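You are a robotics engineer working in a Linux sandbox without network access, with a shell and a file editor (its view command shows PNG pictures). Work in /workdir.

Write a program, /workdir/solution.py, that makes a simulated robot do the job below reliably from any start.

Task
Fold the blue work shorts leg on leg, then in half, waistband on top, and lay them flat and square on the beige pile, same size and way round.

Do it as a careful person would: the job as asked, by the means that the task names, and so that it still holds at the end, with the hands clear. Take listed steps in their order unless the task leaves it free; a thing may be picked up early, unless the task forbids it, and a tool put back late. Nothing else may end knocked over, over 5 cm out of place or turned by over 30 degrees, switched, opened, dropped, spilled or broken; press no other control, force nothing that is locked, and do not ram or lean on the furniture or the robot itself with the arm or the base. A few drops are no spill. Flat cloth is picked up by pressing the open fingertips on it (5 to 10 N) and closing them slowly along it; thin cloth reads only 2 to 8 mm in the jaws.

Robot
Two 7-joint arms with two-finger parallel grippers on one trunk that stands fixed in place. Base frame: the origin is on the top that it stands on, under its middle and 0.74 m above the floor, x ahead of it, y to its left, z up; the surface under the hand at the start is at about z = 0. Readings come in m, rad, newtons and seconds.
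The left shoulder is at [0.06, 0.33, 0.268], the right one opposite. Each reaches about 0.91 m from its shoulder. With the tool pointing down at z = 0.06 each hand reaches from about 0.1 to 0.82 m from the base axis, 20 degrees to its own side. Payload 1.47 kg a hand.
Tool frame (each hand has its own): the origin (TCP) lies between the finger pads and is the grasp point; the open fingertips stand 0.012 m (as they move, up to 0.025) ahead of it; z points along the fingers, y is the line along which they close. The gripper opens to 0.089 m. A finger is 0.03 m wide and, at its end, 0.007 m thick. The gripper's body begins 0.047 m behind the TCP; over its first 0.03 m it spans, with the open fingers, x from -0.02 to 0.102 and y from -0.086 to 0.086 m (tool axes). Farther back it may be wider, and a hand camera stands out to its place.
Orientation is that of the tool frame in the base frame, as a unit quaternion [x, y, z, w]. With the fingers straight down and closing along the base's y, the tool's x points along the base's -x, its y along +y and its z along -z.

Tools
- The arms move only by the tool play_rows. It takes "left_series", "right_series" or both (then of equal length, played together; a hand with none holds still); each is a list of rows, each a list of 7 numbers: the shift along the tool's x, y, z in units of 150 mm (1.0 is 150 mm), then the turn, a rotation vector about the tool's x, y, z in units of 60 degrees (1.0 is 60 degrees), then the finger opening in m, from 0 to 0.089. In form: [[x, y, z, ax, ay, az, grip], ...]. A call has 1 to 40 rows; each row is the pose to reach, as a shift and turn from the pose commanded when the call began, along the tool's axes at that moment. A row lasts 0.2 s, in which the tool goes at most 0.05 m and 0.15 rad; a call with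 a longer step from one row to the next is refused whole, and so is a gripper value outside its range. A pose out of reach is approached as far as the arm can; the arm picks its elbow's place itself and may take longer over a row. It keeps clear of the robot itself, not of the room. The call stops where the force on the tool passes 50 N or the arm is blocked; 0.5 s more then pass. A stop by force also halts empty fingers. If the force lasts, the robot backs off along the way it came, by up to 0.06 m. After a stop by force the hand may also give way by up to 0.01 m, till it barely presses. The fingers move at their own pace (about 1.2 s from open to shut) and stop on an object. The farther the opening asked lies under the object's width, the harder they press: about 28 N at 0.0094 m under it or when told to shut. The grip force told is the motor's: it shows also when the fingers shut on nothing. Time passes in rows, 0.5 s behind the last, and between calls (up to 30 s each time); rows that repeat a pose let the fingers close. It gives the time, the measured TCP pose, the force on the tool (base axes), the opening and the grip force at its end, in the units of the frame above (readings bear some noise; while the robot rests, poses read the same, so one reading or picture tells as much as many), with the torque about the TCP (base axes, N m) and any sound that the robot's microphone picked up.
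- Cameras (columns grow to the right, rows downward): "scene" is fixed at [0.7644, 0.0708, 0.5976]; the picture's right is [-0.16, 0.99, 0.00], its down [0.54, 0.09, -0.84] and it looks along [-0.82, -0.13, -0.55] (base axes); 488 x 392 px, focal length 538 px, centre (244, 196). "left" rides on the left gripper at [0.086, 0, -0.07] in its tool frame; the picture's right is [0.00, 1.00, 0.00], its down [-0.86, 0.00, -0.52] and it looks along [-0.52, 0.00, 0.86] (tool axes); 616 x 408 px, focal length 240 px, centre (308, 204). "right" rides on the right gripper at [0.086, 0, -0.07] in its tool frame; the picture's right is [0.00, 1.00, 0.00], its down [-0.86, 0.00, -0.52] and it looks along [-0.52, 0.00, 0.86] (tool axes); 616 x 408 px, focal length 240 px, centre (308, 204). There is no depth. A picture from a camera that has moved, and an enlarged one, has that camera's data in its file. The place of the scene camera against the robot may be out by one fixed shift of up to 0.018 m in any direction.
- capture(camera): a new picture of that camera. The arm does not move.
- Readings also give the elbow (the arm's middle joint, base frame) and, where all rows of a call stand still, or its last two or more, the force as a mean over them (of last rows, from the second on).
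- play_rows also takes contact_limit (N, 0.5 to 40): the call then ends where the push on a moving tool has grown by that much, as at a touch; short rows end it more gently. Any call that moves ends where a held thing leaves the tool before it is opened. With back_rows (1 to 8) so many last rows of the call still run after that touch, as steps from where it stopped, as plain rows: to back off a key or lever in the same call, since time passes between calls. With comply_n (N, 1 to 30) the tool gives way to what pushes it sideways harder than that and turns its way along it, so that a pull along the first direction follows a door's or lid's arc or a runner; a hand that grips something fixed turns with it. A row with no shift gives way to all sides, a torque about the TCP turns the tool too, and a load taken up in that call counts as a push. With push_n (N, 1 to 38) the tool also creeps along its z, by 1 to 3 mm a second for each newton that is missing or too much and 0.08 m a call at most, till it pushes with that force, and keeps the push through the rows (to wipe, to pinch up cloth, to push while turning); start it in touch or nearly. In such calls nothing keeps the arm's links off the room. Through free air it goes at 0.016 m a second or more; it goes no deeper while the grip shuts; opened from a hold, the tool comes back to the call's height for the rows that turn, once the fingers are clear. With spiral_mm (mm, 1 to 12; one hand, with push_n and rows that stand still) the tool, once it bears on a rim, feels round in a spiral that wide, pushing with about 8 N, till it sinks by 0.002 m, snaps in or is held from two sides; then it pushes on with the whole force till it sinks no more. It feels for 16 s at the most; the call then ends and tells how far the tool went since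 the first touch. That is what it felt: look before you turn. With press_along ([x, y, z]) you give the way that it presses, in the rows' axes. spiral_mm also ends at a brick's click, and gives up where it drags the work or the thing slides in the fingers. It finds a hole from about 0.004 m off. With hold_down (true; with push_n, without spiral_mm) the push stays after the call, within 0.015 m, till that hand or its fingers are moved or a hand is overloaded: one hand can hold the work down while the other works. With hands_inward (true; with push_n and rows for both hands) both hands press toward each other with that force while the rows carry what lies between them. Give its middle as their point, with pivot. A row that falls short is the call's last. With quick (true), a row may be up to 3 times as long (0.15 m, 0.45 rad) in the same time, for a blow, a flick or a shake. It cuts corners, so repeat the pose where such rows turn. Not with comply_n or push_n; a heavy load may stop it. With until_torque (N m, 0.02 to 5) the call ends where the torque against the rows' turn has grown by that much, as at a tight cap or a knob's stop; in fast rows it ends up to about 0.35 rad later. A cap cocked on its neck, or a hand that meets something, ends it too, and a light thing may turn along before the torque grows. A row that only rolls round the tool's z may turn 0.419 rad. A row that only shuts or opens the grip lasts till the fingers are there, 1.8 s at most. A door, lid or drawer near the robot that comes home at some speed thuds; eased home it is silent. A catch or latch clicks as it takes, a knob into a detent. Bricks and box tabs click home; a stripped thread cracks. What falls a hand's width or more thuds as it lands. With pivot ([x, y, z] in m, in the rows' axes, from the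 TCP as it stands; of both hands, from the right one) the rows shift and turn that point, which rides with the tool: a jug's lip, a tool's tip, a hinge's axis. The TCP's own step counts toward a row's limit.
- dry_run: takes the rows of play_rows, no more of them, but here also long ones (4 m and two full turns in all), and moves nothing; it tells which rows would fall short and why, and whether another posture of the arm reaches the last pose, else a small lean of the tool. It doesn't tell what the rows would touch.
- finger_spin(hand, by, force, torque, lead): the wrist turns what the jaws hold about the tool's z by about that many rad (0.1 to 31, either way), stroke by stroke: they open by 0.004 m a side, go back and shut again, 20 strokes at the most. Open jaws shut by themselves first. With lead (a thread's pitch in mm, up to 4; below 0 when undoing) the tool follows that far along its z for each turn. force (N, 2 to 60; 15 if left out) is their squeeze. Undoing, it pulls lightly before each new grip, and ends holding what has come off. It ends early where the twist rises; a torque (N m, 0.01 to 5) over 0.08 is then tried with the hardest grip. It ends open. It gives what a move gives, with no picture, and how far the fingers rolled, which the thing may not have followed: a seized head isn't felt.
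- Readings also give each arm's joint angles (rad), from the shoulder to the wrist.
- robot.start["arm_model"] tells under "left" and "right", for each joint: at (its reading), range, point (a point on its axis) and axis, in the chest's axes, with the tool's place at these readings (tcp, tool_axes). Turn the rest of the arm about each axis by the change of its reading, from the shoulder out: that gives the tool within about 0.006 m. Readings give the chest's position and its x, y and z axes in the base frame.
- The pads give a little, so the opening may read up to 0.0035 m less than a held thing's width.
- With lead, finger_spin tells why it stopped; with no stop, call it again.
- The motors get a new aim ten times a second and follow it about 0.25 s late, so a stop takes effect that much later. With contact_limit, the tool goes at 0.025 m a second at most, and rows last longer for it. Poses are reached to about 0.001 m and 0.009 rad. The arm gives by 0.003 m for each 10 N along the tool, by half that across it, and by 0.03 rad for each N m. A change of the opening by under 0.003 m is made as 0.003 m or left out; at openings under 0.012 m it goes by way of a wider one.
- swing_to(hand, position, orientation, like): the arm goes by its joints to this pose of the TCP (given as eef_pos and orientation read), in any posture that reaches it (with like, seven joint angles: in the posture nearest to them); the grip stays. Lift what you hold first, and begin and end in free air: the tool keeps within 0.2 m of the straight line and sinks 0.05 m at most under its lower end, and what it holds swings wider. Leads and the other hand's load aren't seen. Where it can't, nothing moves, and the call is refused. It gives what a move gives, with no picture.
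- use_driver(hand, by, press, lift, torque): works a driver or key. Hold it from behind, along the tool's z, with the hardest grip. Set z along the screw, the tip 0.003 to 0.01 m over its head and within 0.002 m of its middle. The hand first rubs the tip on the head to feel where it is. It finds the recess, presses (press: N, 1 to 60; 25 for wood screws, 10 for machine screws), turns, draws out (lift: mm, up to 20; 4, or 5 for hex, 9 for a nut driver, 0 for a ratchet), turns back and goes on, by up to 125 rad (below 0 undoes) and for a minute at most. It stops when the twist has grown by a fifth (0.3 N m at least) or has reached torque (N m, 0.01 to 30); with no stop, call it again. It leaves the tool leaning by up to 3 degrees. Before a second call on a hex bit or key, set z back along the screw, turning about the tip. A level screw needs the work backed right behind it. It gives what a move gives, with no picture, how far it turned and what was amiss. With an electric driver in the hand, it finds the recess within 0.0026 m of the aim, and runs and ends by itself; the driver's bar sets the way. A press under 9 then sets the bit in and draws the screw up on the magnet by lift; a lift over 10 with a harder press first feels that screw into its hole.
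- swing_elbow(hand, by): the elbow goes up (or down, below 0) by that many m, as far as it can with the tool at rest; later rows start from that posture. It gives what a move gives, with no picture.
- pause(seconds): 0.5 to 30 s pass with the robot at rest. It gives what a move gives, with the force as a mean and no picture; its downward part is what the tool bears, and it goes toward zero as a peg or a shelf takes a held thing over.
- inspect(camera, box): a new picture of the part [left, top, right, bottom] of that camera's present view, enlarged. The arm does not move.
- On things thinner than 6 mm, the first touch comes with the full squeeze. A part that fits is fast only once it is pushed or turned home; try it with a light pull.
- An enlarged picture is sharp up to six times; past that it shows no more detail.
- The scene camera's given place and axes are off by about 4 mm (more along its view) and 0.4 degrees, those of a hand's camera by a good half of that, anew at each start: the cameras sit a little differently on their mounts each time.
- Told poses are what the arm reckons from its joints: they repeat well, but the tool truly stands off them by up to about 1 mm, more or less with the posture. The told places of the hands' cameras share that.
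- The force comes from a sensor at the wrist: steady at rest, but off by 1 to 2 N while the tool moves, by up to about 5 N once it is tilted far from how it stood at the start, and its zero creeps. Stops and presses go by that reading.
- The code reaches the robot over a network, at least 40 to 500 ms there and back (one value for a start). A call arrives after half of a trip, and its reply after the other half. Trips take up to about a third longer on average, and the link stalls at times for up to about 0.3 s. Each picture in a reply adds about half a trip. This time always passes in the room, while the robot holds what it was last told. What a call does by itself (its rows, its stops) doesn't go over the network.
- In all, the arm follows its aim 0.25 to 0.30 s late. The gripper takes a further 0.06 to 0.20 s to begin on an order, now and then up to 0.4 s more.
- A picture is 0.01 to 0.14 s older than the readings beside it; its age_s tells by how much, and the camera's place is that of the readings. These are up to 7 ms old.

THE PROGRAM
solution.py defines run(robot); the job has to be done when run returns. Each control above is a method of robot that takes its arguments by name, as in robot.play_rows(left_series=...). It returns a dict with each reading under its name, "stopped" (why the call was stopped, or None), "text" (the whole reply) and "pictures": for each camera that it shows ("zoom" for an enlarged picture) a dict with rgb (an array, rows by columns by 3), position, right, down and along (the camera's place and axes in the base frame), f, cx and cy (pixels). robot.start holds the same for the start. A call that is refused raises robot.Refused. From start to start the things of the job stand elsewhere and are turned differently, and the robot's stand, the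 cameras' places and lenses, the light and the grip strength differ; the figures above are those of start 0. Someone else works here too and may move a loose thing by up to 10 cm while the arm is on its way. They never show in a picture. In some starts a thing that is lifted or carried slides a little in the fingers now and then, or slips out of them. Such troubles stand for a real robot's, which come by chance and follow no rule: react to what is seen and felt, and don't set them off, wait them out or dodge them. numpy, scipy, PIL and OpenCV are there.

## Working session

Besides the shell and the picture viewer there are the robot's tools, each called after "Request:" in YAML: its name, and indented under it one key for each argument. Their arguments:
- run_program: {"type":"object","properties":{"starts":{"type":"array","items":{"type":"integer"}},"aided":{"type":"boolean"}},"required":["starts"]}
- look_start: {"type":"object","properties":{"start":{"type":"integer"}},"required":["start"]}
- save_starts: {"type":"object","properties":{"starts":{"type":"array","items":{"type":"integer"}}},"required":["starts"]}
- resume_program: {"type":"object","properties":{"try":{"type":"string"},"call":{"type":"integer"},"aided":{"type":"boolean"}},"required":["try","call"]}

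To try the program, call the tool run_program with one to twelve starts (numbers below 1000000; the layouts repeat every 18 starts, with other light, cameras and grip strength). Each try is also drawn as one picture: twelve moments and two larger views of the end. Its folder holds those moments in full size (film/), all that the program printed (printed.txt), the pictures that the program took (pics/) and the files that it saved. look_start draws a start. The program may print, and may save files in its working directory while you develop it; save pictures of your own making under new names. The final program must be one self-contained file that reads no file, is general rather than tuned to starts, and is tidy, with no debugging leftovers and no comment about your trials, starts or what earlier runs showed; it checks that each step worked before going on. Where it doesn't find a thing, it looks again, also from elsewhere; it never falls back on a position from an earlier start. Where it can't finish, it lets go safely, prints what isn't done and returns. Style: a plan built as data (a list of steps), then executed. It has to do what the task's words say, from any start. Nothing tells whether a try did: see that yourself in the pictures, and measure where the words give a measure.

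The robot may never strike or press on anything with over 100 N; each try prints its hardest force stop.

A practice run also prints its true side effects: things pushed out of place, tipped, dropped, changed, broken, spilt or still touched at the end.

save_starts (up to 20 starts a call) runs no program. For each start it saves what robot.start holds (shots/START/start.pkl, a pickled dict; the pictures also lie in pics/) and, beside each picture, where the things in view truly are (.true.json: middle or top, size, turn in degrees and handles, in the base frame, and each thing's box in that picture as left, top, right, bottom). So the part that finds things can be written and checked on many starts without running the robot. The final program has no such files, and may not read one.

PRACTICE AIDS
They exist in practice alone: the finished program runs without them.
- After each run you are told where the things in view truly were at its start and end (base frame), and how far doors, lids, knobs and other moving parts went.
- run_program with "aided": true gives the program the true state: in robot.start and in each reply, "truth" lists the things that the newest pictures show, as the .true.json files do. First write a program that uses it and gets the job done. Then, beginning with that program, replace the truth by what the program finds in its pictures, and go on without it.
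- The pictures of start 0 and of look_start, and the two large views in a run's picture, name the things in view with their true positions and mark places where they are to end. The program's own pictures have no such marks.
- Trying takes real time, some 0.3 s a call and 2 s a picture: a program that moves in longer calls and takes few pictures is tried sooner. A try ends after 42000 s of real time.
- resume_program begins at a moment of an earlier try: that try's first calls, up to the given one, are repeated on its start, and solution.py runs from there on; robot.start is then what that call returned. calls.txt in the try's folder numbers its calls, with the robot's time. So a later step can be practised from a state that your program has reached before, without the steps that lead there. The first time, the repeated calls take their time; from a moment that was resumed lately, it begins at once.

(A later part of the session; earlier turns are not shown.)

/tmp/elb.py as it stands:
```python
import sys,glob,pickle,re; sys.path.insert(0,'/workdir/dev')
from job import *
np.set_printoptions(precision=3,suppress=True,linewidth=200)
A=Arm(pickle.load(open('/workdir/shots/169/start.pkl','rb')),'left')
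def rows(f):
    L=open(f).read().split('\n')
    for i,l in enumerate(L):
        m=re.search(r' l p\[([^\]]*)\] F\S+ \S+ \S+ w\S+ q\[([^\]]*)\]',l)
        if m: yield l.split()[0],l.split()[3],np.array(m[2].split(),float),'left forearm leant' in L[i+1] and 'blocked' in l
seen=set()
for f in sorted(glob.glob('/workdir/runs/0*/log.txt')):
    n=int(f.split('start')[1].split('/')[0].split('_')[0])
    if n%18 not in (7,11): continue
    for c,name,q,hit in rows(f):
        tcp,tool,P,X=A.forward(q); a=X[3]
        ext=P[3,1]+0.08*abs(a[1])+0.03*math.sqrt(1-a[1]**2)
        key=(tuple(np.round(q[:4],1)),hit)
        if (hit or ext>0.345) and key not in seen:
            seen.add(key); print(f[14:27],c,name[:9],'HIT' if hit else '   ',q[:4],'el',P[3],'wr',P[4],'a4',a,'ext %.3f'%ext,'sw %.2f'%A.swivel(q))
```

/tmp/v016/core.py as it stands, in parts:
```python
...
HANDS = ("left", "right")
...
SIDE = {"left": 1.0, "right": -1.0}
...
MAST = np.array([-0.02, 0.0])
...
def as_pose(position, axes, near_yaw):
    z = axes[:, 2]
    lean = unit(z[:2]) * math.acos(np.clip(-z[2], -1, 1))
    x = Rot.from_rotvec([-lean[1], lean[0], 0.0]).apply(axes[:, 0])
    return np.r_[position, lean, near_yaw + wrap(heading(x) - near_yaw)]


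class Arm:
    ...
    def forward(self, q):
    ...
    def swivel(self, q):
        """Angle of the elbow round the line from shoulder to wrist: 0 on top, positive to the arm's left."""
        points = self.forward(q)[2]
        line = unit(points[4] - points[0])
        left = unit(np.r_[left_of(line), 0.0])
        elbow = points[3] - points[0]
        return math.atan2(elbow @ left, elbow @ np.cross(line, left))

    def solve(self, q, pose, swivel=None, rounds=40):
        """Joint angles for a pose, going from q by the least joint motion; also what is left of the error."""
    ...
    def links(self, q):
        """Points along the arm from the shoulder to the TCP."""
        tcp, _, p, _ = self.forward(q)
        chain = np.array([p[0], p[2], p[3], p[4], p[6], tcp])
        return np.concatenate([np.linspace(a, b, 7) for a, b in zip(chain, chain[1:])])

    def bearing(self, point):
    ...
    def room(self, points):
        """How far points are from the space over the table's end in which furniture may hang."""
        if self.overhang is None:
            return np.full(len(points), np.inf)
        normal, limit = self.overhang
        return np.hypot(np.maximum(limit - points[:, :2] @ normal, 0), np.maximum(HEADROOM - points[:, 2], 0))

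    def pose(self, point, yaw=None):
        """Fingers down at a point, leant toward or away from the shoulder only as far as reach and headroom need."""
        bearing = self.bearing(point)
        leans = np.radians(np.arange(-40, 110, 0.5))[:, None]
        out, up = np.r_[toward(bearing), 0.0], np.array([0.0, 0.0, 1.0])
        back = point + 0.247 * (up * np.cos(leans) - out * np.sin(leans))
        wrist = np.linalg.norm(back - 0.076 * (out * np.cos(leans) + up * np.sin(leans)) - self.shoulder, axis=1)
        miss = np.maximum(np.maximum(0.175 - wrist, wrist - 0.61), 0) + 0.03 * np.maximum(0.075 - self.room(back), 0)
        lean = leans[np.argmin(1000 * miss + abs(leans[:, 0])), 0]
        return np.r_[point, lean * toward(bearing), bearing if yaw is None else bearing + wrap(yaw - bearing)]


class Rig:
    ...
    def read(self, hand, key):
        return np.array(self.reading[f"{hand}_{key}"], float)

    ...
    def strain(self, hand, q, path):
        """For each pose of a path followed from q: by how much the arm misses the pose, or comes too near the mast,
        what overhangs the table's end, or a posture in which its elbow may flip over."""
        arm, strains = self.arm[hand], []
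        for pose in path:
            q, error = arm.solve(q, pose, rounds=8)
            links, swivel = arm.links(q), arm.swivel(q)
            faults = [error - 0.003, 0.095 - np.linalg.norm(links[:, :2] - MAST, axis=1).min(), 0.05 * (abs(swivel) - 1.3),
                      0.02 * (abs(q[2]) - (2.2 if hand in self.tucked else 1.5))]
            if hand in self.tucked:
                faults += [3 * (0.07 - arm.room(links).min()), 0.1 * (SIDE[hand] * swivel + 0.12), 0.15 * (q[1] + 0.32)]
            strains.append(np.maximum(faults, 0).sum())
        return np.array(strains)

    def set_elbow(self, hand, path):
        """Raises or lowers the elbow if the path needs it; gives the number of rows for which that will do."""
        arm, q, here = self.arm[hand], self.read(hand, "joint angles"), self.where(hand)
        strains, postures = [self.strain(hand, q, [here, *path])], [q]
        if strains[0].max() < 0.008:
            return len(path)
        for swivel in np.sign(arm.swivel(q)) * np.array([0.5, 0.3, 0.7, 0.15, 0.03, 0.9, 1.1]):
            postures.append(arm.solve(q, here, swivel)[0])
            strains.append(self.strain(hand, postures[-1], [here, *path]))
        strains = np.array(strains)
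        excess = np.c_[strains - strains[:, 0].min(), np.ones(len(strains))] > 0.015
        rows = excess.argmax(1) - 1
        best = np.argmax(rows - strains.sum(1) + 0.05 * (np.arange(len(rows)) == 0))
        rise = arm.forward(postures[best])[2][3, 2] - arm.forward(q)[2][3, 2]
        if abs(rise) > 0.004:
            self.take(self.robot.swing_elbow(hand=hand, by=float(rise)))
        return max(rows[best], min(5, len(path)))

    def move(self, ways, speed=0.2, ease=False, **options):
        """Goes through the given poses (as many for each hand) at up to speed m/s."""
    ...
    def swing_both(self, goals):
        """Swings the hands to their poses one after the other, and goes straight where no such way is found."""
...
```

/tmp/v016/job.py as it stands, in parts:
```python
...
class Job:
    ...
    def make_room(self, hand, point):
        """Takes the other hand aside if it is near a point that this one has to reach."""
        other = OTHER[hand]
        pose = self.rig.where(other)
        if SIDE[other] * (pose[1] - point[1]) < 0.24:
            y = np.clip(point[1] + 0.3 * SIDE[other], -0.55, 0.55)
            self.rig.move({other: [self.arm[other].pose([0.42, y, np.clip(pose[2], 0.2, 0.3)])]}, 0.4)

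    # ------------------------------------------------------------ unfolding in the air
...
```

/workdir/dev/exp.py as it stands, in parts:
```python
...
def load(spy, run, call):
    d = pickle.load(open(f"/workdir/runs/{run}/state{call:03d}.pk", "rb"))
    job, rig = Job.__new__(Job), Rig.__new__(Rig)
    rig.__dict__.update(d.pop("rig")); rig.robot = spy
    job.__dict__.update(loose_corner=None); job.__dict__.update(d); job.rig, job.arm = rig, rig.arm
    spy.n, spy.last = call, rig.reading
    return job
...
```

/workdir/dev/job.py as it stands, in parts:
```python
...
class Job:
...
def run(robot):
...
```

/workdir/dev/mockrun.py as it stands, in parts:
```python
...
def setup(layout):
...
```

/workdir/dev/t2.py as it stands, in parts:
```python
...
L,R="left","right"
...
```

View /tmp/m.png

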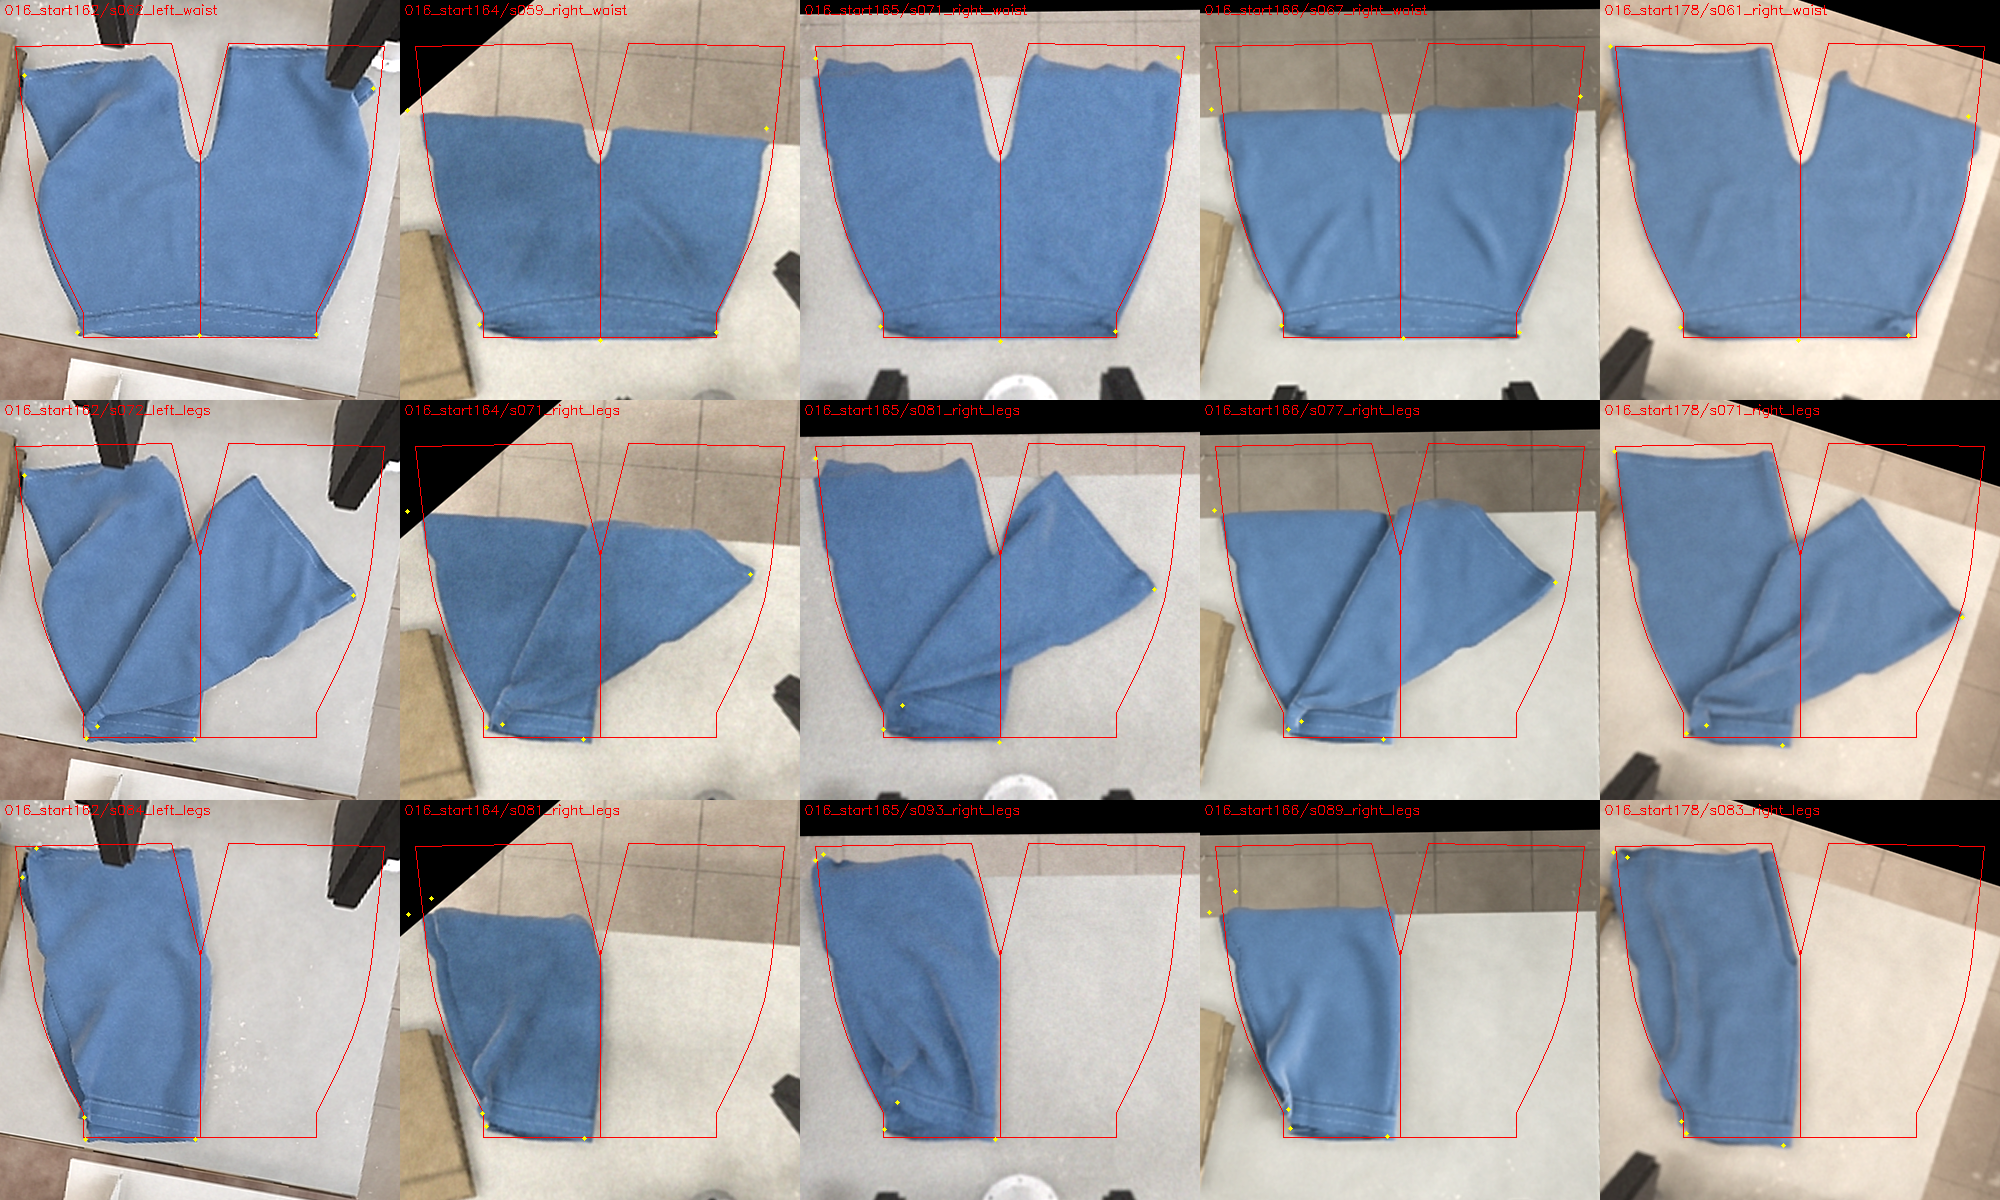

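```bash
cd /workdir; grep -nE "^\[(1|2|3|4|5|6|7|8|9|1[0-9]|2[0-4]) " runs/018_start169/log.txt | cut -c1-330 | grep -v "\] pic"; echo; grep -nE "^\[(8[0-6]) " runs/018_start209/log.txt | cut -c1-330 | grep -v "\] pic"; cat dev/dbg.py
```

```text
2:[1 t1.3]   . play_rows 3 l p[ 0.296 -0.134  0.3  ] F[0.3, 0.0, 0.0] w0.0888 q[ 0.92  0.14  0.2   1.66 -0.03  1.34 -2.52] 
3:[1 t1.3]   .. left joints allow a turn about the tool's z of: [0.524, -5.585]
4:[2 t4.3]   . swing_to  l p[ 0.296 -0.133  0.3  ] F[-0.2, 0.2, 0.2] w0.0888 q[-0.96 -0.39  1.83  1.65  0.38  1.4  -2.81] 
5:[3 t8.6]   . swing_to  l p[0.368 0.16  0.478] F[0.5, 0.0, -0.3] w0.0888 q[-0.3  -0.67  0.51  1.88  0.26  1.56  0.2 ] 
6:[4 t12.1]   . swing_to  r p[ 0.368 -0.16   0.478] F[-0.2, -0.2, -0.3] w0.0888 q[-0.29 -0.68  0.51  1.89  0.26  1.55  0.2 ] 
9:[6 t12.1] round [ 0.203 -0.135] [0.69  1.095] [ 0.226 -0.022] 0.25513928833952804 1.0 [ 0.34 -0.27] [-0.  1.] 0.33250000000001206 {'left'}
10:[7 t14.7]   . swing_to  l p[0.309 0.124 0.383] F[0.6, 0.6, -0.3] w0.0888 q[-0.04 -0.8   0.51  2.21  0.28  1.45  0.37] 
11:[7 t14.7] == hang_by_hems
12:[8 t16.1]   . swing_elbow -0.03921561336048085 l p[0.31  0.124 0.383] F[0.4, 0.2, -0.6] w0.0888 q[-0.38 -0.96  0.65  2.18  0.5   1.56  0.14] 
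13:[9 t17.2]   . play_rows 2 l p[0.42  0.198 0.299] F[0.0, 0.1, 0.5] w0.0888 q[-0.53 -0.45  0.72  2.14  0.31  1.36 -0.29] 
14:[9 t17.2]   .. left joints allow a turn about the tool's z of: [2.967, -4.189]
15:[10 t19.7]   . swing_to  r p[ 0.195 -0.102  0.2  ] F[0.1, 0.2, 0.2] w0.0888 q[ 1.05 -0.72 -0.01  2.73 -0.01  1.13  0.01] 
16:[11 t20.9]   . play_rows 2 r p[ 0.195 -0.103  0.1  ] F[0.0, 0.2, 0.0] w0.05 q[ 1.04 -0.52 -0.    2.92 -0.    0.74 -0.  ] 
17:[11 t20.9]   .. right joints allow a turn about the tool's z of: [3.84, -3.84]
18:[12 t22.3]   . play_rows 3 r p[ 0.196 -0.102  0.04 ] F[-0.2, 0.2, 0.3] w0.05 q[ 1.03 -0.27  0.    2.97 -0.    0.43  0.  ] 
19:[12 t22.3]   .. right joints allow a turn about the tool's z of: [3.665, -3.84]
20:[13 t30.8]   . play_rows 8 r p[ 0.197 -0.101  0.034] F[1.4, -1.1, 7.1] w0.0072 q[ 1.03 -0.23  0.    2.97  0.    0.4  -0.01] 
21:[13 t30.8]   .. right joints allow a turn about the tool's z of: [3.491, -3.84]
22:[13 t30.8] pinch {'right': (array([ 0.197, -0.101,  0.034]), array([ 1.4, -1.1,  7.1]), np.float64(7.2))}
23:[14 t35.4]   . play_rows 19 r p[ 0.409 -0.255  0.858] F[-0.2, -0.7, -3.2] w0.0048 q[ 0.67 -0.42 -0.16  1.12 -0.35  1.22  0.16] 
24:[14 t35.4]   .. right joints allow a turn about the tool's z of: [3.142, -3.316]
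25:[15 t36.9]   . swing_elbow -0.05366294776848751 l p[0.419 0.197 0.3  ] F[-0.2, -0.1, -0.2] w0.0888 q[-1.02 -0.78  0.99  2.12  0.63  1.54 -0.58] 
26:[16 t39.8]   . play_rows 10 l p[0.624 0.001 0.399] F[0.5, -0.2, 0.3] w0.0888 q[-2.14 -0.6   1.99  1.52  1.77  1.69  1.33] 
27:[16 t39.8]   .. left joints allow a turn about the tool's z of: [4.363, -1.745]
29:[18 t41.6]   . play_rows 4 l p[ 0.514 -0.001  0.392] F[0.7, -0.4, 0.1] w0.0888 q[-1.53  0.02  1.81  1.99  1.35  1.18  1.25] stopped in row 4 (left hand): the arm was blocked (forearm on something outside); the commanded pose is now the measured one
30:[18 t41.6]   .. left joints allow a turn about the tool's z of: [4.363, -1.745] | the left forearm leant on something, up to 86 N | stopped in row 4 (left hand): the arm was blocked (forearm on something outside); the commanded pose is now the measured one
31:[18 t41.6] TROUBLE stopped in row 4 (left hand): the arm was blocked (forearm on something outside); the commanded pose is now the measured one
32:[18 t41.6] == recover
33:[19 t43.5]   . swing_elbow -0.05 l p[ 0.511 -0.016  0.38 ] F[0.7, -0.2, 0.5] w0.0888 q[-1.44 -0.06  1.72  1.99  1.4   1.21  1.24] stopped (left hand): the arm was blocked (forearm on something outside); the commanded pose is now the measured one
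34:[19 t43.5]   .. left hand out of reach, approached as far as the arm can: row 1 | the left forearm leant on something, up to 31 N
35:[20 t44.5]   . play_rows 1 l p[ 0.511 -0.017  0.38 ] F[0.7, -0.2, 0.1] w0.0888 q[-1.44 -0.06  1.72  1.99  1.4   1.21  1.24] 
36:[20 t44.5]   .. left joints allow a turn about the tool's z of: [4.363, -1.745]
37:[21 t46.0]   . swing_elbow -0.024107440568775673 l p[ 0.51  -0.017  0.38 ] F[0.5, -0.7, 0.0] w0.0888 q[-1.4  -0.4   1.48  1.99  1.64  1.52  1.22] 
38:[22 t49.0]   . play_rows 11 l p[0.42  0.046 0.301] F[0.2, 0.1, 0.7] w0.0888 q[-1.04 -0.73  1.27  1.86  0.7   1.55 -0.55] 
39:[22 t49.0]   .. left joints allow a turn about the tool's z of: [2.967, -3.84]
40:[23 t50.4]   . play_rows 3 r p[ 0.411 -0.255  0.86 ] F[-0.1, -0.8, -3.0] w0.0048 q[ 0.68 -0.4  -0.18  1.09 -0.33  1.23  0.15] 
41:[23 t50.4]   .. right joints allow a turn about the tool's z of: [3.142, -3.316]
42:[23 t50.4] == hang_by_hems
43:[24 t53.4]   . play_rows 11 l p[0.626 0.    0.4  ] F[0.5, -0.2, -0.2] w0.0888 q[-2.15 -0.63  1.98  1.51  1.79  1.71  1.34] 
44:[24 t53.4]   .. left joints allow a turn about the tool's z of: [4.887, -1.745]

168:[80 t160.1]   . swing_to  r p[ 0.29  -0.281  0.589] F[-0.4, -0.1, 0.7] w0.0504 q[ 0.3  -0.62  0.    1.54 -0.09  1.96  0.26] 
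171:[82 t160.1] survey 0.13145 [0.185 0.036] 0.038600413793283384 0.0030542855679837324
172:[82 t160.1] hem [ 0.155 -0.222] [0.465 0.295] [0.267 0.26 ]
173:[83 t161.9]   . swing_elbow -0.03596088346430326 l p[0.304 0.158 0.383] F[0.1, -0.2, 0.3] w0.0504 q[-0.38 -1.01  0.57  2.24  0.47  1.58  0.07] 
174:[84 t164.4]   . play_rows 3 l p[0.392 0.286 0.302] F[-0.1, 0.3, -0.5] w0.0504 q[-0.62 -0.28  0.66  2.02  0.13  1.67 -0.06] stopped in row 3 (left hand): the arm was blocked (forearm on something outside); the commanded pose is now the measured one
175:[84 t164.4]   .. left joints allow a turn about the tool's z of: [3.142, -4.363] | the left forearm leant on something, up to 299 N | hardest press of base, trunk or arm so far: 222 N | stopped in row 3 (left hand): the arm was blocked (forearm on something outside); the commanded pose is now the measured one
176:[84 t164.4] TROUBLE stopped in row 3 (left hand): the arm was blocked (forearm on something outside); the commanded pose is now the measured one
177:[84 t164.4] == recover
178:[85 t165.9]   . swing_elbow -0.05 l p[0.392 0.286 0.302] F[0.0, 0.0, -0.2] w0.0504 q[-1.33 -0.67  1.09  1.99  0.44  1.8  -0.44] 
179:[85 t165.9]   .. hardest press of base, trunk or arm so far: 222 N
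180:[86 t167.5]   . play_rows 1 l p[0.392 0.286 0.302] F[0.0, 0.0, -0.2] w0.0883 q[-1.33 -0.67  1.09  1.99  0.44  1.8  -0.43] r p[ 0.29  -0.282  0.589] F[-0.4, 0.0, 0.3] w0.0888 q[ 0.3  -0.62  0.    1.54 -0.09  1.96  0.25] 
181:[86 t167.5]   .. left joints allow a turn about the tool's z of: [2.967, -4.363] | right joints allow a turn about the tool's z of: [4.014, -4.363] | hardest press of base, trunk or arm so far: 222 N
"""logging wrapper for practice runs"""
import os, pickle, sys, json, traceback
import numpy as np, cv2
START = int(os.getcwd().split("start")[-1].split("_")[0]) if "start" in os.getcwd() else -1
np.set_printoptions(precision=3, suppress=True, linewidth=220)
class Spy:
    def __init__(s, robot):
        s.robot, s.start, s.Refused = robot, robot.start, robot.Refused
        s.truth = robot.start.get("truth"); s.n = 0; s.tag = ""; s.last = robot.start; s.f = open("log.txt", "w")
    def log(s, *a):
        print(f"[{s.n} t{s.last['t']}]", *a, file=s.f, flush=True)
    def blue(s):
        b = [t for t in s.truth or [] if "blue" in t["name"]]
        return b[0] if b else None
    def __getattr__(s, name):
        fn = getattr(s.robot, name)
        def call(**kw):
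            s.n += 1
            r = fn(**kw)
            if r.get("truth") and name in ("capture", "inspect"): s.truth = r["truth"]
            if "t" in r:
                s.last = r
                hs = [h for h in ("left", "right") if h + "_series" in kw or kw.get("hand") == h]
                rows = len(kw.get("left_series") or kw.get("right_series") or [])
                s.log("  .", name, rows or kw.get("by", ""), *(f"{h[0]} p{np.array(r[h+'_eef_pos'])} F{r[h+'_wrist_force']} w{r[h+'_width']} q{np.round(r[h+'_joint angles'],2)}" for h in hs), r["stopped"] or "")
                odd = [l for l in r["text"].split("\n") if ":" not in l[:24] or "sound" in l[:24]]
                if odd: s.log("  ..", " | ".join(odd)[:400])
            for cam, p in (r.get("pictures") or {}).items():
                n = f"s{s.n:03d}_{cam}_{s.tag}"
                cv2.imwrite(n + ".png", np.ascontiguousarray(np.asarray(p["rgb"])[..., ::-1]))
                pickle.dump(dict(p, truth=r.get("truth"), last={k: v for k, v in s.last.items() if k not in ("pictures", "text")}), open(n + ".pkl", "wb"))
                b = s.blue() if r.get("truth") else None
                s.log("pic", n, b and {k: b[k] for k in ("own_corners", "neck", "lies_open", "top_z")})
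            return r
        return call
```

```bash
cd /workdir; ls runs/018_start209 | head -80; ls runs/018_start209/film; grep -iE "lift sheet" -r runs/018_start209/*.txt shots/209/pics/*.json | cut -c1-400 | head
```

```text
calls.txt
film
film.png
log.txt
pics
printed.txt
s005_left_round.pkl
s005_left_round.png
s006_right_round.pkl
s006_right_round.png
s017_left_hang.pkl
s017_left_hang.png
s019_left_hang.pkl
s019_left_hang.png
s021_left_hang.pkl
s021_left_hang.png
s030_right_hang.pkl
s030_right_hang.png
s032_right_hang.pkl
s032_right_hang.png
s034_right_hang.pkl
s034_right_hang.png
s050_right_wide.pkl
s050_right_wide.png
s051_left_wide.pkl
s051_left_wide.png
s061_scene_waist.pkl
s061_scene_waist.png
s071_right_waist.pkl
s071_right_waist.png
s072_left_waist.pkl
s072_left_waist.png
s081_right_legs.pkl
s081_right_legs.png
s082_left_legs.pkl
s082_left_legs.png
s089_right_recover.pkl
s089_right_recover.png
s090_left_recover.pkl
s090_left_recover.png
s100_left_hang.pkl
s100_left_hang.png
s102_left_hang.pkl
s102_left_hang.png
s104_left_hang.pkl
s104_left_hang.png
s113_right_hang.pkl
s113_right_hang.png
s115_right_hang.pkl
s115_right_hang.png
s117_right_hang.pkl
s117_right_hang.png
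s123_left_hang.pkl
s123_left_hang.png
s126_left_hang.pkl
s126_left_hang.png
s128_left_hang.pkl
s128_left_hang.png
s148_right_wide.pkl
s148_right_wide.png
s149_left_wide.pkl
s149_left_wide.png
s159_scene_waist.pkl
s159_scene_waist.png
s169_right_waist.pkl
s169_right_waist.png
s170_left_waist.pkl
s170_left_waist.png
s179_right_legs.pkl
s179_right_legs.png
s180_left_legs.pkl
s180_left_legs.png
solution.py
state051.pk
state072.pk
state082.pk
state090.pk
state149.pk
state170.pk
state180.pk
00_0s.png
01_18s.png
02_44s.png
03_62s.png
04_81s.png
05_107s.png
06_126s.png
07_166s.png
08_199s.png
09_238s.png
10_302s.png
11_346s.pnggrep: shots/209/pics/*.json: No such file or directory
```

```bash
cd /workdir; grep -rl "lift sheet" shots runs --include=*.json --include=*.txt 2>/dev/null | head; cat > /tmp/rep.py <<'E'
import sys,pickle; sys.path.insert(0,'/workdir/dev')
from job import *
np.set_printoptions(precision=2,suppress=True,linewidth=200)
A=Arm(pickle.load(open('/workdir/shots/169/start.pkl','rb')),'left')
def go(q0,q1):
    q=np.array(q0); a=A.forward(q); b=A.forward(np.array(q1))
    p0=as_pose(a[0],a[1],0); p1=as_pose(b[0],b[1],p0[5])
    for s in np.linspace(0,1,9)[1:]: q=A.solve(q,p0+s*(p1-p0))[0]
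    print('from',np.array(q0),'sw %.2f'%A.swivel(np.array(q0)),'\n pred',q,'sw %.2f'%A.swivel(q),'\n true',np.array(q1),'sw %.2f'%A.swivel(np.array(q1)))
go([-0.38,-1.01,0.57,2.24,0.47,1.58,0.07],[-0.62,-0.28,0.66,2.02,0.13,1.67,-0.06])
go([-2.14,-0.6,1.99,1.52,1.77,1.69,1.33],[-1.53,0.02,1.81,1.99,1.35,1.18,1.25])
go([-0.38,-0.96,0.65,2.18,0.5,1.56,0.14],[-0.53,-0.45,0.72,2.14,0.31,1.36,-0.29])
go([-1.02,-0.78,0.99,2.12,0.63,1.54,-0.58],[-2.14,-0.6,1.99,1.52,1.77,1.69,1.33])
print(A.points,A.axes,A.at,A.range,sep='\n')
E
python3 /tmp/rep.py; sed -n 43,70p runs/018_start169/log.txt | cut -c1-220 | grep -v "joints allow"
```

```text
from [-0.38 -1.01  0.57  2.24  0.47  1.58  0.07] sw -1.08 
 pred [-0.64 -0.28  0.68  2.02  0.13  1.67 -0.07] sw -0.23 
 true [-0.62 -0.28  0.66  2.02  0.13  1.67 -0.06] sw -0.22
from [-2.14 -0.6   1.99  1.52  1.77  1.69  1.33] sw -0.60 
 pred [-1.31 -0.13  1.51  1.98  1.46  1.32  1.23] sw -0.15 
 true [-1.53  0.02  1.81  1.99  1.35  1.18  1.25] sw 0.02
from [-0.38 -0.96  0.65  2.18  0.5   1.56  0.14] sw -1.07 
 pred [-0.53 -0.45  0.72  2.14  0.31  1.36 -0.29] sw -0.39 
 true [-0.53 -0.45  0.72  2.14  0.31  1.36 -0.29] sw -0.40
from [-1.02 -0.78  0.99  2.12  0.63  1.54 -0.58] sw -0.89 
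 pred [-2.16 -0.58  2.03  1.52  1.74  1.67  1.33] sw -0.57 
 true [-2.14 -0.6   1.99  1.52  1.77  1.69  1.33] sw -0.60
[[ 0.06  0.33  0.27]
 [ 0.06  0.33  0.27]
 [ 0.04  0.35  0.56]
 [ 0.07  0.31  0.56]
 [ 0.27  0.02  0.61]
 [ 0.27  0.02  0.61]
 [ 0.32 -0.04  0.52]]
[[ 0.    0.   -1.  ]
 [ 0.75  0.66  0.  ]
 [ 0.06 -0.07 -1.  ]
 [ 0.82  0.58  0.01]
 [-0.58  0.81  0.08]
 [ 0.81  0.58 -0.  ]
 [ 0.   -0.    1.  ]]
[ 0.85 -0.09  0.11  1.74  0.01  1.49 -2.19]
[[-3.05  3.05]
 [-2.02  2.06]
 [-3.05  3.05]
 [-0.05  3.16]
 [-3.05  3.05]
 [-1.66  3.11]
 [-3.05  3.05]]
[24 t53.4]   . play_rows 11 l p[0.626 0.    0.4  ] F[0.5, -0.2, -0.2] w0.0888 q[-2.15 -0.63  1.98  1.51  1.79  1.71  1.34] 
[25 t53.4] pic s025_left_hang {'own_corners': [[0.473, -0.196, 0.677], [0.441, -0.169, 0.326], [0.446, -0.298, 0.395], [0.442, -0.171, 0.652]], 'neck': [0.342, -0.283, 0.558], 'lies_open': 0.11, 'top_z': 0.883}
[26 t54.9]   . swing_elbow -0.006534941316664766 l p[0.625 0.    0.4  ] F[0.4, -0.5, 0.1] w0.0888 q[-2.12 -0.66  1.92  1.52  1.84  1.74  1.34] 
[27 t56.6]   . play_rows 4 l p[0.376 0.001 0.399] F[1.0, -0.5, -0.2] w0.0888 q[-0.79 -0.81  0.81  2.42  1.76  1.77  1.3 ] 
[28 t56.6] pic s028_left_hang {'own_corners': [[0.473, -0.196, 0.677], [0.44, -0.169, 0.326], [0.445, -0.297, 0.395], [0.441, -0.17, 0.652]], 'neck': [0.341, -0.283, 0.559], 'lies_open': 0.11, 'top_z': 0.883}
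[28 t56.6] tip1 [ 0.421 -0.198  0.33 ]
[29 t58.1]   . play_rows 2 l p[ 0.42  -0.058  0.35 ] F[1.1, -1.2, 0.6] w0.0888 q[-0.95 -0.58  1.19  2.33  1.92  1.58  1.12] 
[30 t58.1] pic s030_left_hang {'own_corners': [[0.473, -0.195, 0.677], [0.441, -0.168, 0.327], [0.447, -0.296, 0.395], [0.442, -0.17, 0.652]], 'neck': [0.342, -0.282, 0.558], 'lies_open': 0.11, 'top_z': 0.883}
[30 t58.1] tip2 [ 0.426 -0.184  0.33 ]
[31 t60.8]   . play_rows 8 l p[ 0.428 -0.191  0.351] F[0.9, -0.4, 0.0] w0.0888 q[-1.1  -0.62  1.58  2.05  2.11  1.31  1.22] 
[32 t66.5]   . play_rows 1 l p[ 0.428 -0.191  0.35 ] F[0.6, -0.3, 0.3] w0.004 q[-1.1  -0.62  1.58  2.05  2.11  1.31  1.21] 
[32 t66.5] took 4.0
[32 t66.5] span 0.5136799003270422
[33 t67.8]   . swing_elbow 0.021313848233526556 l p[ 0.427 -0.191  0.35 ] F[0.8, -0.3, 0.3] w0.004 q[-1.13 -0.45  1.7   2.04  2.02  1.17  1.15] 
[34 t72.2]   . play_rows 18 l p[ 0.371 -0.158  0.832] F[1.6, -0.4, -2.4] w0.004 q[-1.13 -0.79  0.89  1.22  2.01  1.08 -0.47] r p[ 0.344 -0.364  0.452] F[0.6, -0.1, -0.3] w0.0048 q[ 0.25 -0.58 -0.6   1.96  0.39  1.8   1.1
[35 t73.8]   . swing_elbow 0.048278060647022614 l p[ 0.37  -0.158  0.832] F[1.9, -0.4, -2.2] w0.004 q[-0.79 -0.44  1.17  1.2   1.48  0.71 -0.54] 
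[36 t75.3]   . play_rows 4 l p[ 0.314 -0.214  0.86 ] F[1.6, 0.2, -2.8] w0.004 q[-0.98 -0.56  1.31  1.    1.42  0.64 -0.59] r p[ 0.344 -0.364  0.437] F[0.6, 0.0, -0.1] w0.0052 q[ 0.22 -0.5  -0.7   2.    0.54  1.87  1.28] 
[37 t77.3]   . play_rows 1 r p[ 0.344 -0.364  0.436] F[0.8, -0.1, -0.1] w0.0888 q[ 0.22 -0.5  -0.7   2.    0.53  1.87  1.28] 
[38 t78.8]   . play_rows 4 r p[ 0.517 -0.494  0.33 ] F[1.1, -0.4, 0.4] w0.0888 q[-0.24  0.73 -0.87  1.28  1.29  2.43  0.78] 
```

View /workdir/runs/018_start209/film.png

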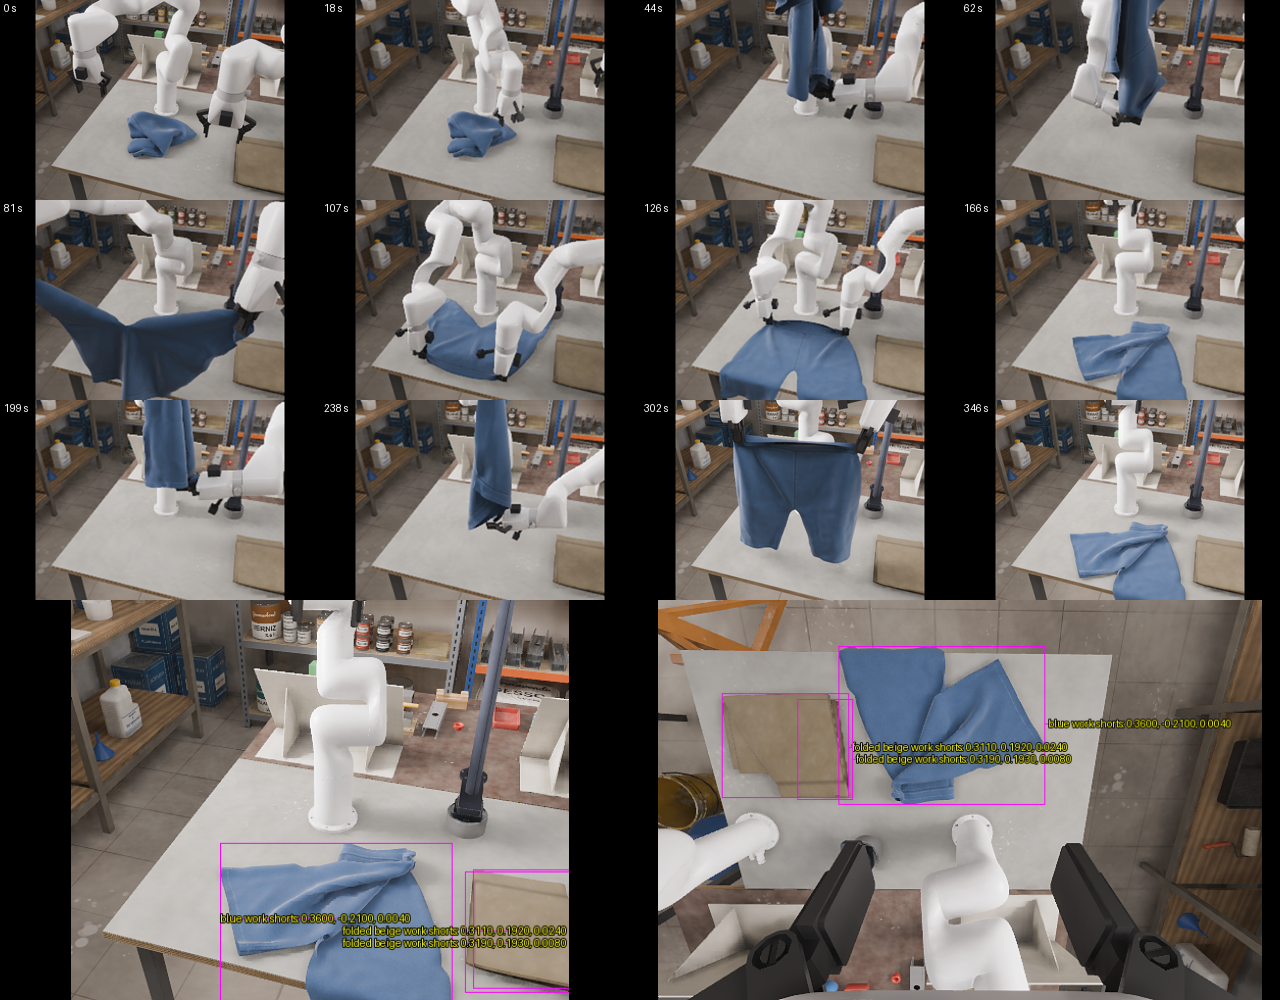

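```bash
cd /workdir; cat > /tmp/rep2.py <<'E'
import sys,pickle; sys.path.insert(0,'/workdir/dev')
from job import *
np.set_printoptions(precision=2,suppress=True,linewidth=200)
A=Arm(pickle.load(open('/workdir/shots/169/start.pkl','rb')),'left')
q0=np.array([-2.14,-0.6,1.99,1.52,1.77,1.69,1.33]); a=A.forward(q0); p0=as_pose(a[0],a[1],1.57); p1=p0-[0.25,0,0,0,0,0]
for sw in (None,-0.66,-0.8,-1.0,-1.2):
  for n in (4,24):
    q=q0 if sw is None else A.solve(q0,p0,sw)[0]; out=[]
    for s in np.linspace(0,1,n+1)[1:]:
        q=A.solve(q,p0+s*(p1-p0),rounds=8)[0]; out.append((A.swivel(q),*q[:3]))
    print(sw,n,np.array(out)[n//4-1::n//4].tolist().__repr__() if 0 else np.array(out)[n//4-1::n//4].ravel())
E
python3 /tmp/rep2.py; sed -n 17,20p runs/018_start169/calls.txt | cut -c1-600;  sed -n 25,29p runs/018_start169/calls.txt | cut -c1-600
```

```text
None 4 [-0.41 -1.82 -0.38  1.83 -0.38 -1.21 -0.33  1.29 -0.56 -0.9  -0.55  0.95 -0.71 -0.72 -0.77  0.77]
None 24 [-0.42 -1.82 -0.38  1.83 -0.26 -1.1  -0.24  1.25 -0.53 -0.87 -0.53  0.94 -0.68 -0.7  -0.75  0.76]
-0.66 4 [-0.49 -1.78 -0.44  1.75 -0.3  -1.14 -0.27  1.27 -0.54 -0.88 -0.54  0.94 -0.69 -0.71 -0.76  0.76]
-0.66 24 [-0.5  -1.78 -0.44  1.75 -0.39 -1.22 -0.34  1.3  -0.58 -0.93 -0.57  0.97 -0.73 -0.74 -0.78  0.78]
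-0.8 4 [-0.69 -1.74 -0.59  1.61 -0.61 -1.34 -0.53  1.3  -0.68 -1.01 -0.64  1.   -0.79 -0.8  -0.83  0.81]
-0.8 24 [-0.7  -1.74 -0.61  1.6  -0.66 -1.36 -0.58  1.3  -0.75 -1.07 -0.71  1.02 -0.86 -0.86 -0.88  0.83]
-1.0 4 [-0.94 -1.75 -0.8   1.46 -0.91 -1.46 -0.79  1.26 -0.93 -1.19 -0.85  1.04 -1.   -0.97 -0.98  0.86]
-1.0 24 [-0.96 -1.75 -0.82  1.46 -0.95 -1.47 -0.82  1.25 -0.99 -1.23 -0.9   1.05 -1.06 -1.02 -1.03  0.87]
-1.2 4 [-1.18 -1.79 -1.    1.36 -1.17 -1.55 -1.01  1.2  -1.19 -1.34 -1.07  1.04 -1.24 -1.14 -1.16  0.89]
-1.2 24 [-1.19 -1.79 -1.01  1.35 -1.19 -1.56 -1.03  1.2  -1.22 -1.35 -1.09  1.04 -1.27 -1.16 -1.19  0.89]
17 40.0 s capture
18 41.6 s play_rows
19 43.5 s swing_elbow
20 44.5 s play_rows
25 53.5 s capture
26 54.9 s swing_elbow
27 56.6 s play_rows
28 56.8 s capture
29 58.1 s play_rows
```

```bash
cd /workdir; python3 - <<'E'
import re
p='dev/core.py'; s=open(p).read()
s=s.replace('''        """Points along the arm from the shoulder to the TCP."""
        tcp, _, p, _ = self.forward(q)
        chain = np.array([p[0], p[2], p[3], p[4], p[6], tcp])
        return np.concatenate([np.linspace(a, b, 7) for a, b in zip(chain, chain[1:])])
''','''        """Points along the arm from the shoulder to the TCP, and in the housings beside the elbow and the wrist."""
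        tcp, _, p, axes = self.forward(q)
        crook = p[4] + 0.26 * axes[4] * np.sign(axes[4] @ (p[3] - p[4]))
        chain = np.array([p[0], p[2], p[3], crook, p[4], p[6], tcp])
        housings = np.array([p[k] + out * axes[k] for k in (3, 5) for out in (-0.04, 0.04)])
        return np.concatenate([np.linspace(a, b, 7) for a, b in zip(chain, chain[1:])]), housings
''')
s=s.replace('''        arm, strains = self.arm[hand], []
        for pose in path:
            q, error = arm.solve(q, pose, rounds=8)
            links, swivel = arm.links(q), arm.swivel(q)
''','''        arm, strains = self.arm[hand], []
        for before, pose in zip([path[0], *path], path):
            q, error = arm.solve(arm.solve(q, (before + pose) / 2, rounds=4)[0], pose, rounds=6)
            (links, housings), swivel = arm.links(q), arm.swivel(q)
''')
s=s.replace('''                faults += [3 * (0.07 - arm.room(links).min()), 0.1 * (SIDE[hand] * swivel + 0.12), 0.15 * (q[1] + 0.32)]
''','''                room = arm.room(np.r_[links, housings]).min()
                faults += [3 * (0.08 - room), 0.1 * (SIDE[hand] * swivel + 0.3), 0.15 * (q[1] + 0.45)]
''')
s=s.replace("return max(rows[best], min(5, len(path)))","return max(rows[best], min(3, len(path)))")
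s=s.replace('''            y = np.clip(point[1] + 0.3 * SIDE[other], -0.55, 0.55)
            self.move({other: [self.arm[other].pose([0.42, y, np.clip(pose[2], 0.2, 0.3)])]}, 0.4)
''','''            y = np.clip(point[1] + 0.3 * SIDE[other], -0.55, 0.55)
            self.swing_both({other: self.arm[other].pose([0.42, y, 0.2])})
''')
s=s.replace("np.maximum(0.175 - wrist, wrist - 0.61)","np.maximum(0.185 - wrist, wrist - 0.61)")
open(p,'w').write(s)
E
cat > /tmp/clear.py <<'E'
import sys,os; sys.path.insert(0,'/workdir/dev')
import mockrun as M
from mockrun import *
import io, contextlib
for layout in map(int,sys.argv[1:]):
    m=M.setup(layout); exp.START=layout+18; m.log=lambda *a: print(*a) if a[0]=="TROUBLE" or "Traceback" in str(a[0]) else None
    keep={}
    init=Job.__init__
    def ini(s,r,init=init): init(s,r); keep['job']=s
    Job.__init__=ini
    buf=io.StringIO()
    with contextlib.redirect_stdout(buf): exp.run(m,"mock")
    Job.__init__=init
    job=keep['job']; out={}
    for i,(tag,t,q,err) in enumerate(m.trace):
        for h in err:
            a=job.arm[h]; L,H=a.links(q[h]); r=a.room(np.r_[L,H]).min(); pole=np.linalg.norm(L[:,:2]-MAST,axis=1).min()
            o=out.setdefault((tag,h),[9,9,0,-9,0]); 
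            if r<o[0]: o[0]=r; o[4]=t
            o[1]=min(o[1],pole); o[2]=max(o[2],err[h][0]); o[3]=max(o[3],q[h][1])
    print('LAYOUT',layout,job.rig.tucked,'t',round(m.t),[l for l in buf.getvalue().split('\n') if ' s: ' not in l and l], 'swings',len(getattr(m,'swings',[])))
    for h in HANDS: print('  ',h[0],' | '.join(f"{k[0]} r{min(v[0],0.999):.3f}@{v[4]:.0f} p{v[1]:.2f} e{v[2]:.3f} q{v[3]:.1f}" for k,v in out.items() if k[1]==h))
E
(for l in 7 11 3 4 0 2; do N=2 python3 /tmp/clear.py $l > /tmp/c$l.txt 2>&1 & done; wait); cat /tmp/c{7,11,3,4,0,2}.txt
python3 - <<'E'
import sys,glob,pickle,re; sys.path.insert(0,'/workdir/dev')
from job import *
exec(open('/tmp/elb.py').read().split("seen=set()")[0])
A.overhang=(np.array([0,1.]),0.335); R=[]
for f in sorted(glob.glob('/workdir/runs/0*/log.txt')):
    n=int(f.split('start')[1].split('/')[0].split('_')[0])
    if n%18 not in (7,11): continue
    for c,name,q,hit in rows(f):
        L,H=A.links(q); R.append((round(A.room(np.r_[L,H]).min(),3),hit,f[14:27],c))
for r in sorted(R)[:22]: print(r)
E
```

```text
LAYOUT 7 {'left'} t 212 ['Done: the shorts lie folded on the pile.'] swings 13
   l round r0.040@1 p0.14 e0.000 q0.1 | hang r0.085@35 p0.10 e0.000 q-0.4 | wide r0.080@93 p0.10 e0.000 q-0.3 | waist r0.051@126 p0.10 e0.000 q-0.1 | legs r0.080@169 p0.16 e0.000 q-0.7 | pile r0.076@199 p0.15 e0.000 q-0.4
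   r round r0.476@7 p0.22 e0.000 q-0.3 | hang r0.493@13 p0.23 e0.000 q0.5 | wide r0.585@92 p0.24 e0.000 q0.4 | waist r0.549@126 p0.23 e0.000 q0.3 | legs r0.382@172 p0.21 e0.000 q0.9 | pile r0.366@197 p0.15 e0.000 q0.6
LAYOUT 11 {'left'} t 209 ['Done: the shorts lie folded on the pile.'] swings 11
   l round r0.040@1 p0.14 e0.000 q0.2 | hang r0.091@28 p0.10 e0.000 q-0.4 | wide r0.075@90 p0.11 e0.000 q-0.3 | waist r0.051@127 p0.10 e0.000 q-0.1 | legs r0.080@170 p0.16 e0.000 q-0.7 | pile r0.044@193 p0.10 e0.000 q-0.3
   r round r0.476@7 p0.19 e0.000 q-0.7 | hang r0.492@13 p0.24 e0.000 q0.5 | wide r0.581@74 p0.24 e0.000 q0.4 | waist r0.549@127 p0.23 e0.000 q0.3 | legs r0.382@173 p0.21 e0.000 q0.9 | pile r0.310@193 p0.15 e0.000 q0.4
LAYOUT 3 {'left'} t 202 ['Done: the shorts lie folded on the pile.'] swings 9
   l round r0.066@1 p0.14 e0.000 q0.1 | hang r0.125@28 p0.10 e0.000 q-0.4 | wide r0.110@91 p0.12 e0.000 q-0.4 | waist r0.086@124 p0.10 e0.000 q-0.1 | legs r0.110@167 p0.16 e0.000 q-0.7 | pile r0.081@190 p0.13 e0.000 q-0.4
   r round r0.495@7 p0.09 e0.000 q-0.7 | hang r0.535@13 p0.24 e0.000 q0.5 | wide r0.615@91 p0.23 e0.000 q0.4 | waist r0.609@124 p0.25 e0.000 q0.3 | legs r0.423@170 p0.21 e0.000 q0.9 | pile r0.355@186 p0.18 e0.000 q0.5
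LAYOUT 4 {'left'} t 207 ['Done: the shorts lie folded on the pile.'] swings 11
   l round r0.159@1 p0.14 e0.000 q0.1 | hang r0.200@28 p0.10 e0.000 q-0.4 | wide r0.205@93 p0.10 e0.000 q-0.6 | waist r0.203@127 p0.10 e0.000 q-0.4 | legs r0.204@150 p0.15 e0.000 q-0.7 | pile r0.135@191 p0.12 e0.000 q-0.6
   r round r0.621@7 p0.20 e0.000 q-0.5 | hang r0.630@13 p0.24 e0.000 q0.6 | wide r0.680@96 p0.23 e0.000 q0.3 | waist r0.687@130 p0.33 e0.000 q0.5 | legs r0.499@173 p0.24 e0.000 q1.1 | pile r0.359@191 p0.14 e0.000 q0.4
LAYOUT 0 set() t 177 ['Done: the shorts lie folded on the pile.'] swings 0
   l round r0.781@0 p0.22 e0.000 q-0.5 | hang r0.703@18 p0.24 e0.000 q0.4 | wide r0.716@60 p0.30 e0.000 q0.4 | waist r0.724@106 p0.30 e0.000 q0.7 | legs r0.490@148 p0.15 e0.000 q1.0 | pile r0.439@164 p0.16 e0.000 q0.7
   r round r0.211@3 p0.22 e0.000 q-0.5 | hang r0.214@22 p0.23 e0.000 q0.3 | wide r0.252@76 p0.23 e0.000 q0.5 | waist r0.252@103 p0.19 e0.000 q0.8 | legs r0.204@126 p0.29 e0.000 q-0.2 | pile r0.145@164 p0.16 e0.000 q-0.1
LAYOUT 2 set() t 185 ['Done: the shorts lie folded on the pile.'] swings 0
   l round r0.229@14 p0.14 e0.000 q0.2 | hang r0.094@31 p0.25 e0.000 q0.2 | wide r0.054@76 p0.20 e0.000 q0.0 | waist r0.229@110 p0.29 e0.000 q0.6 | legs r0.207@116 p0.30 e0.000 q-0.3 | pile r0.169@172 p0.31 e0.000 q0.6
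   r round r0.604@11 p0.22 e0.000 q-0.3 | hang r0.501@27 p0.24 e0.000 q0.2 | wide r0.469@76 p0.14 e0.000 q0.3 | waist r0.510@90 p0.15 e0.000 q0.4 | legs r0.314@156 p0.18 e0.000 q1.1 | pile r0.343@182 p0.16 e0.000 q0.9
(np.float64(0.03), True, '016_start169/', '[3')
(np.float64(0.03), True, '016_start169/', '[4')
(np.float64(0.03), True, '016_start169/', '[5')
(np.float64(0.03), True, '016_start169/', '[6')
(np.float64(0.031), False, '016_start169/', '[16')
(np.float64(0.031), True, '016_start169/', '[10')
(np.float64(0.031), True, '016_start169/', '[11')
(np.float64(0.031), True, '016_start169/', '[15')
(np.float64(0.031), True, '016_start169/', '[7')
(np.float64(0.031), True, '016_start169/', '[8')
(np.float64(0.031), True, '016_start169/', '[9')
(np.float64(0.032), True, '016_start169/', '[1')
(np.float64(0.032), True, '016_start169/', '[12')
(np.float64(0.032), True, '016_start169/', '[13')
(np.float64(0.032), True, '016_start169/', '[14')
(np.float64(0.032), True, '016_start169/', '[2')
(np.float64(0.034), True, '012_start133/', '[5')
(np.float64(0.034), True, '013_start151/', '[1')
(np.float64(0.034), True, '013_start151/', '[5')
(np.float64(0.034), True, '018_start169/', '[18')
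(np.float64(0.035), False, '018_start209/', '[134')
(np.float64(0.035), False, '018_start209/', '[183')
```

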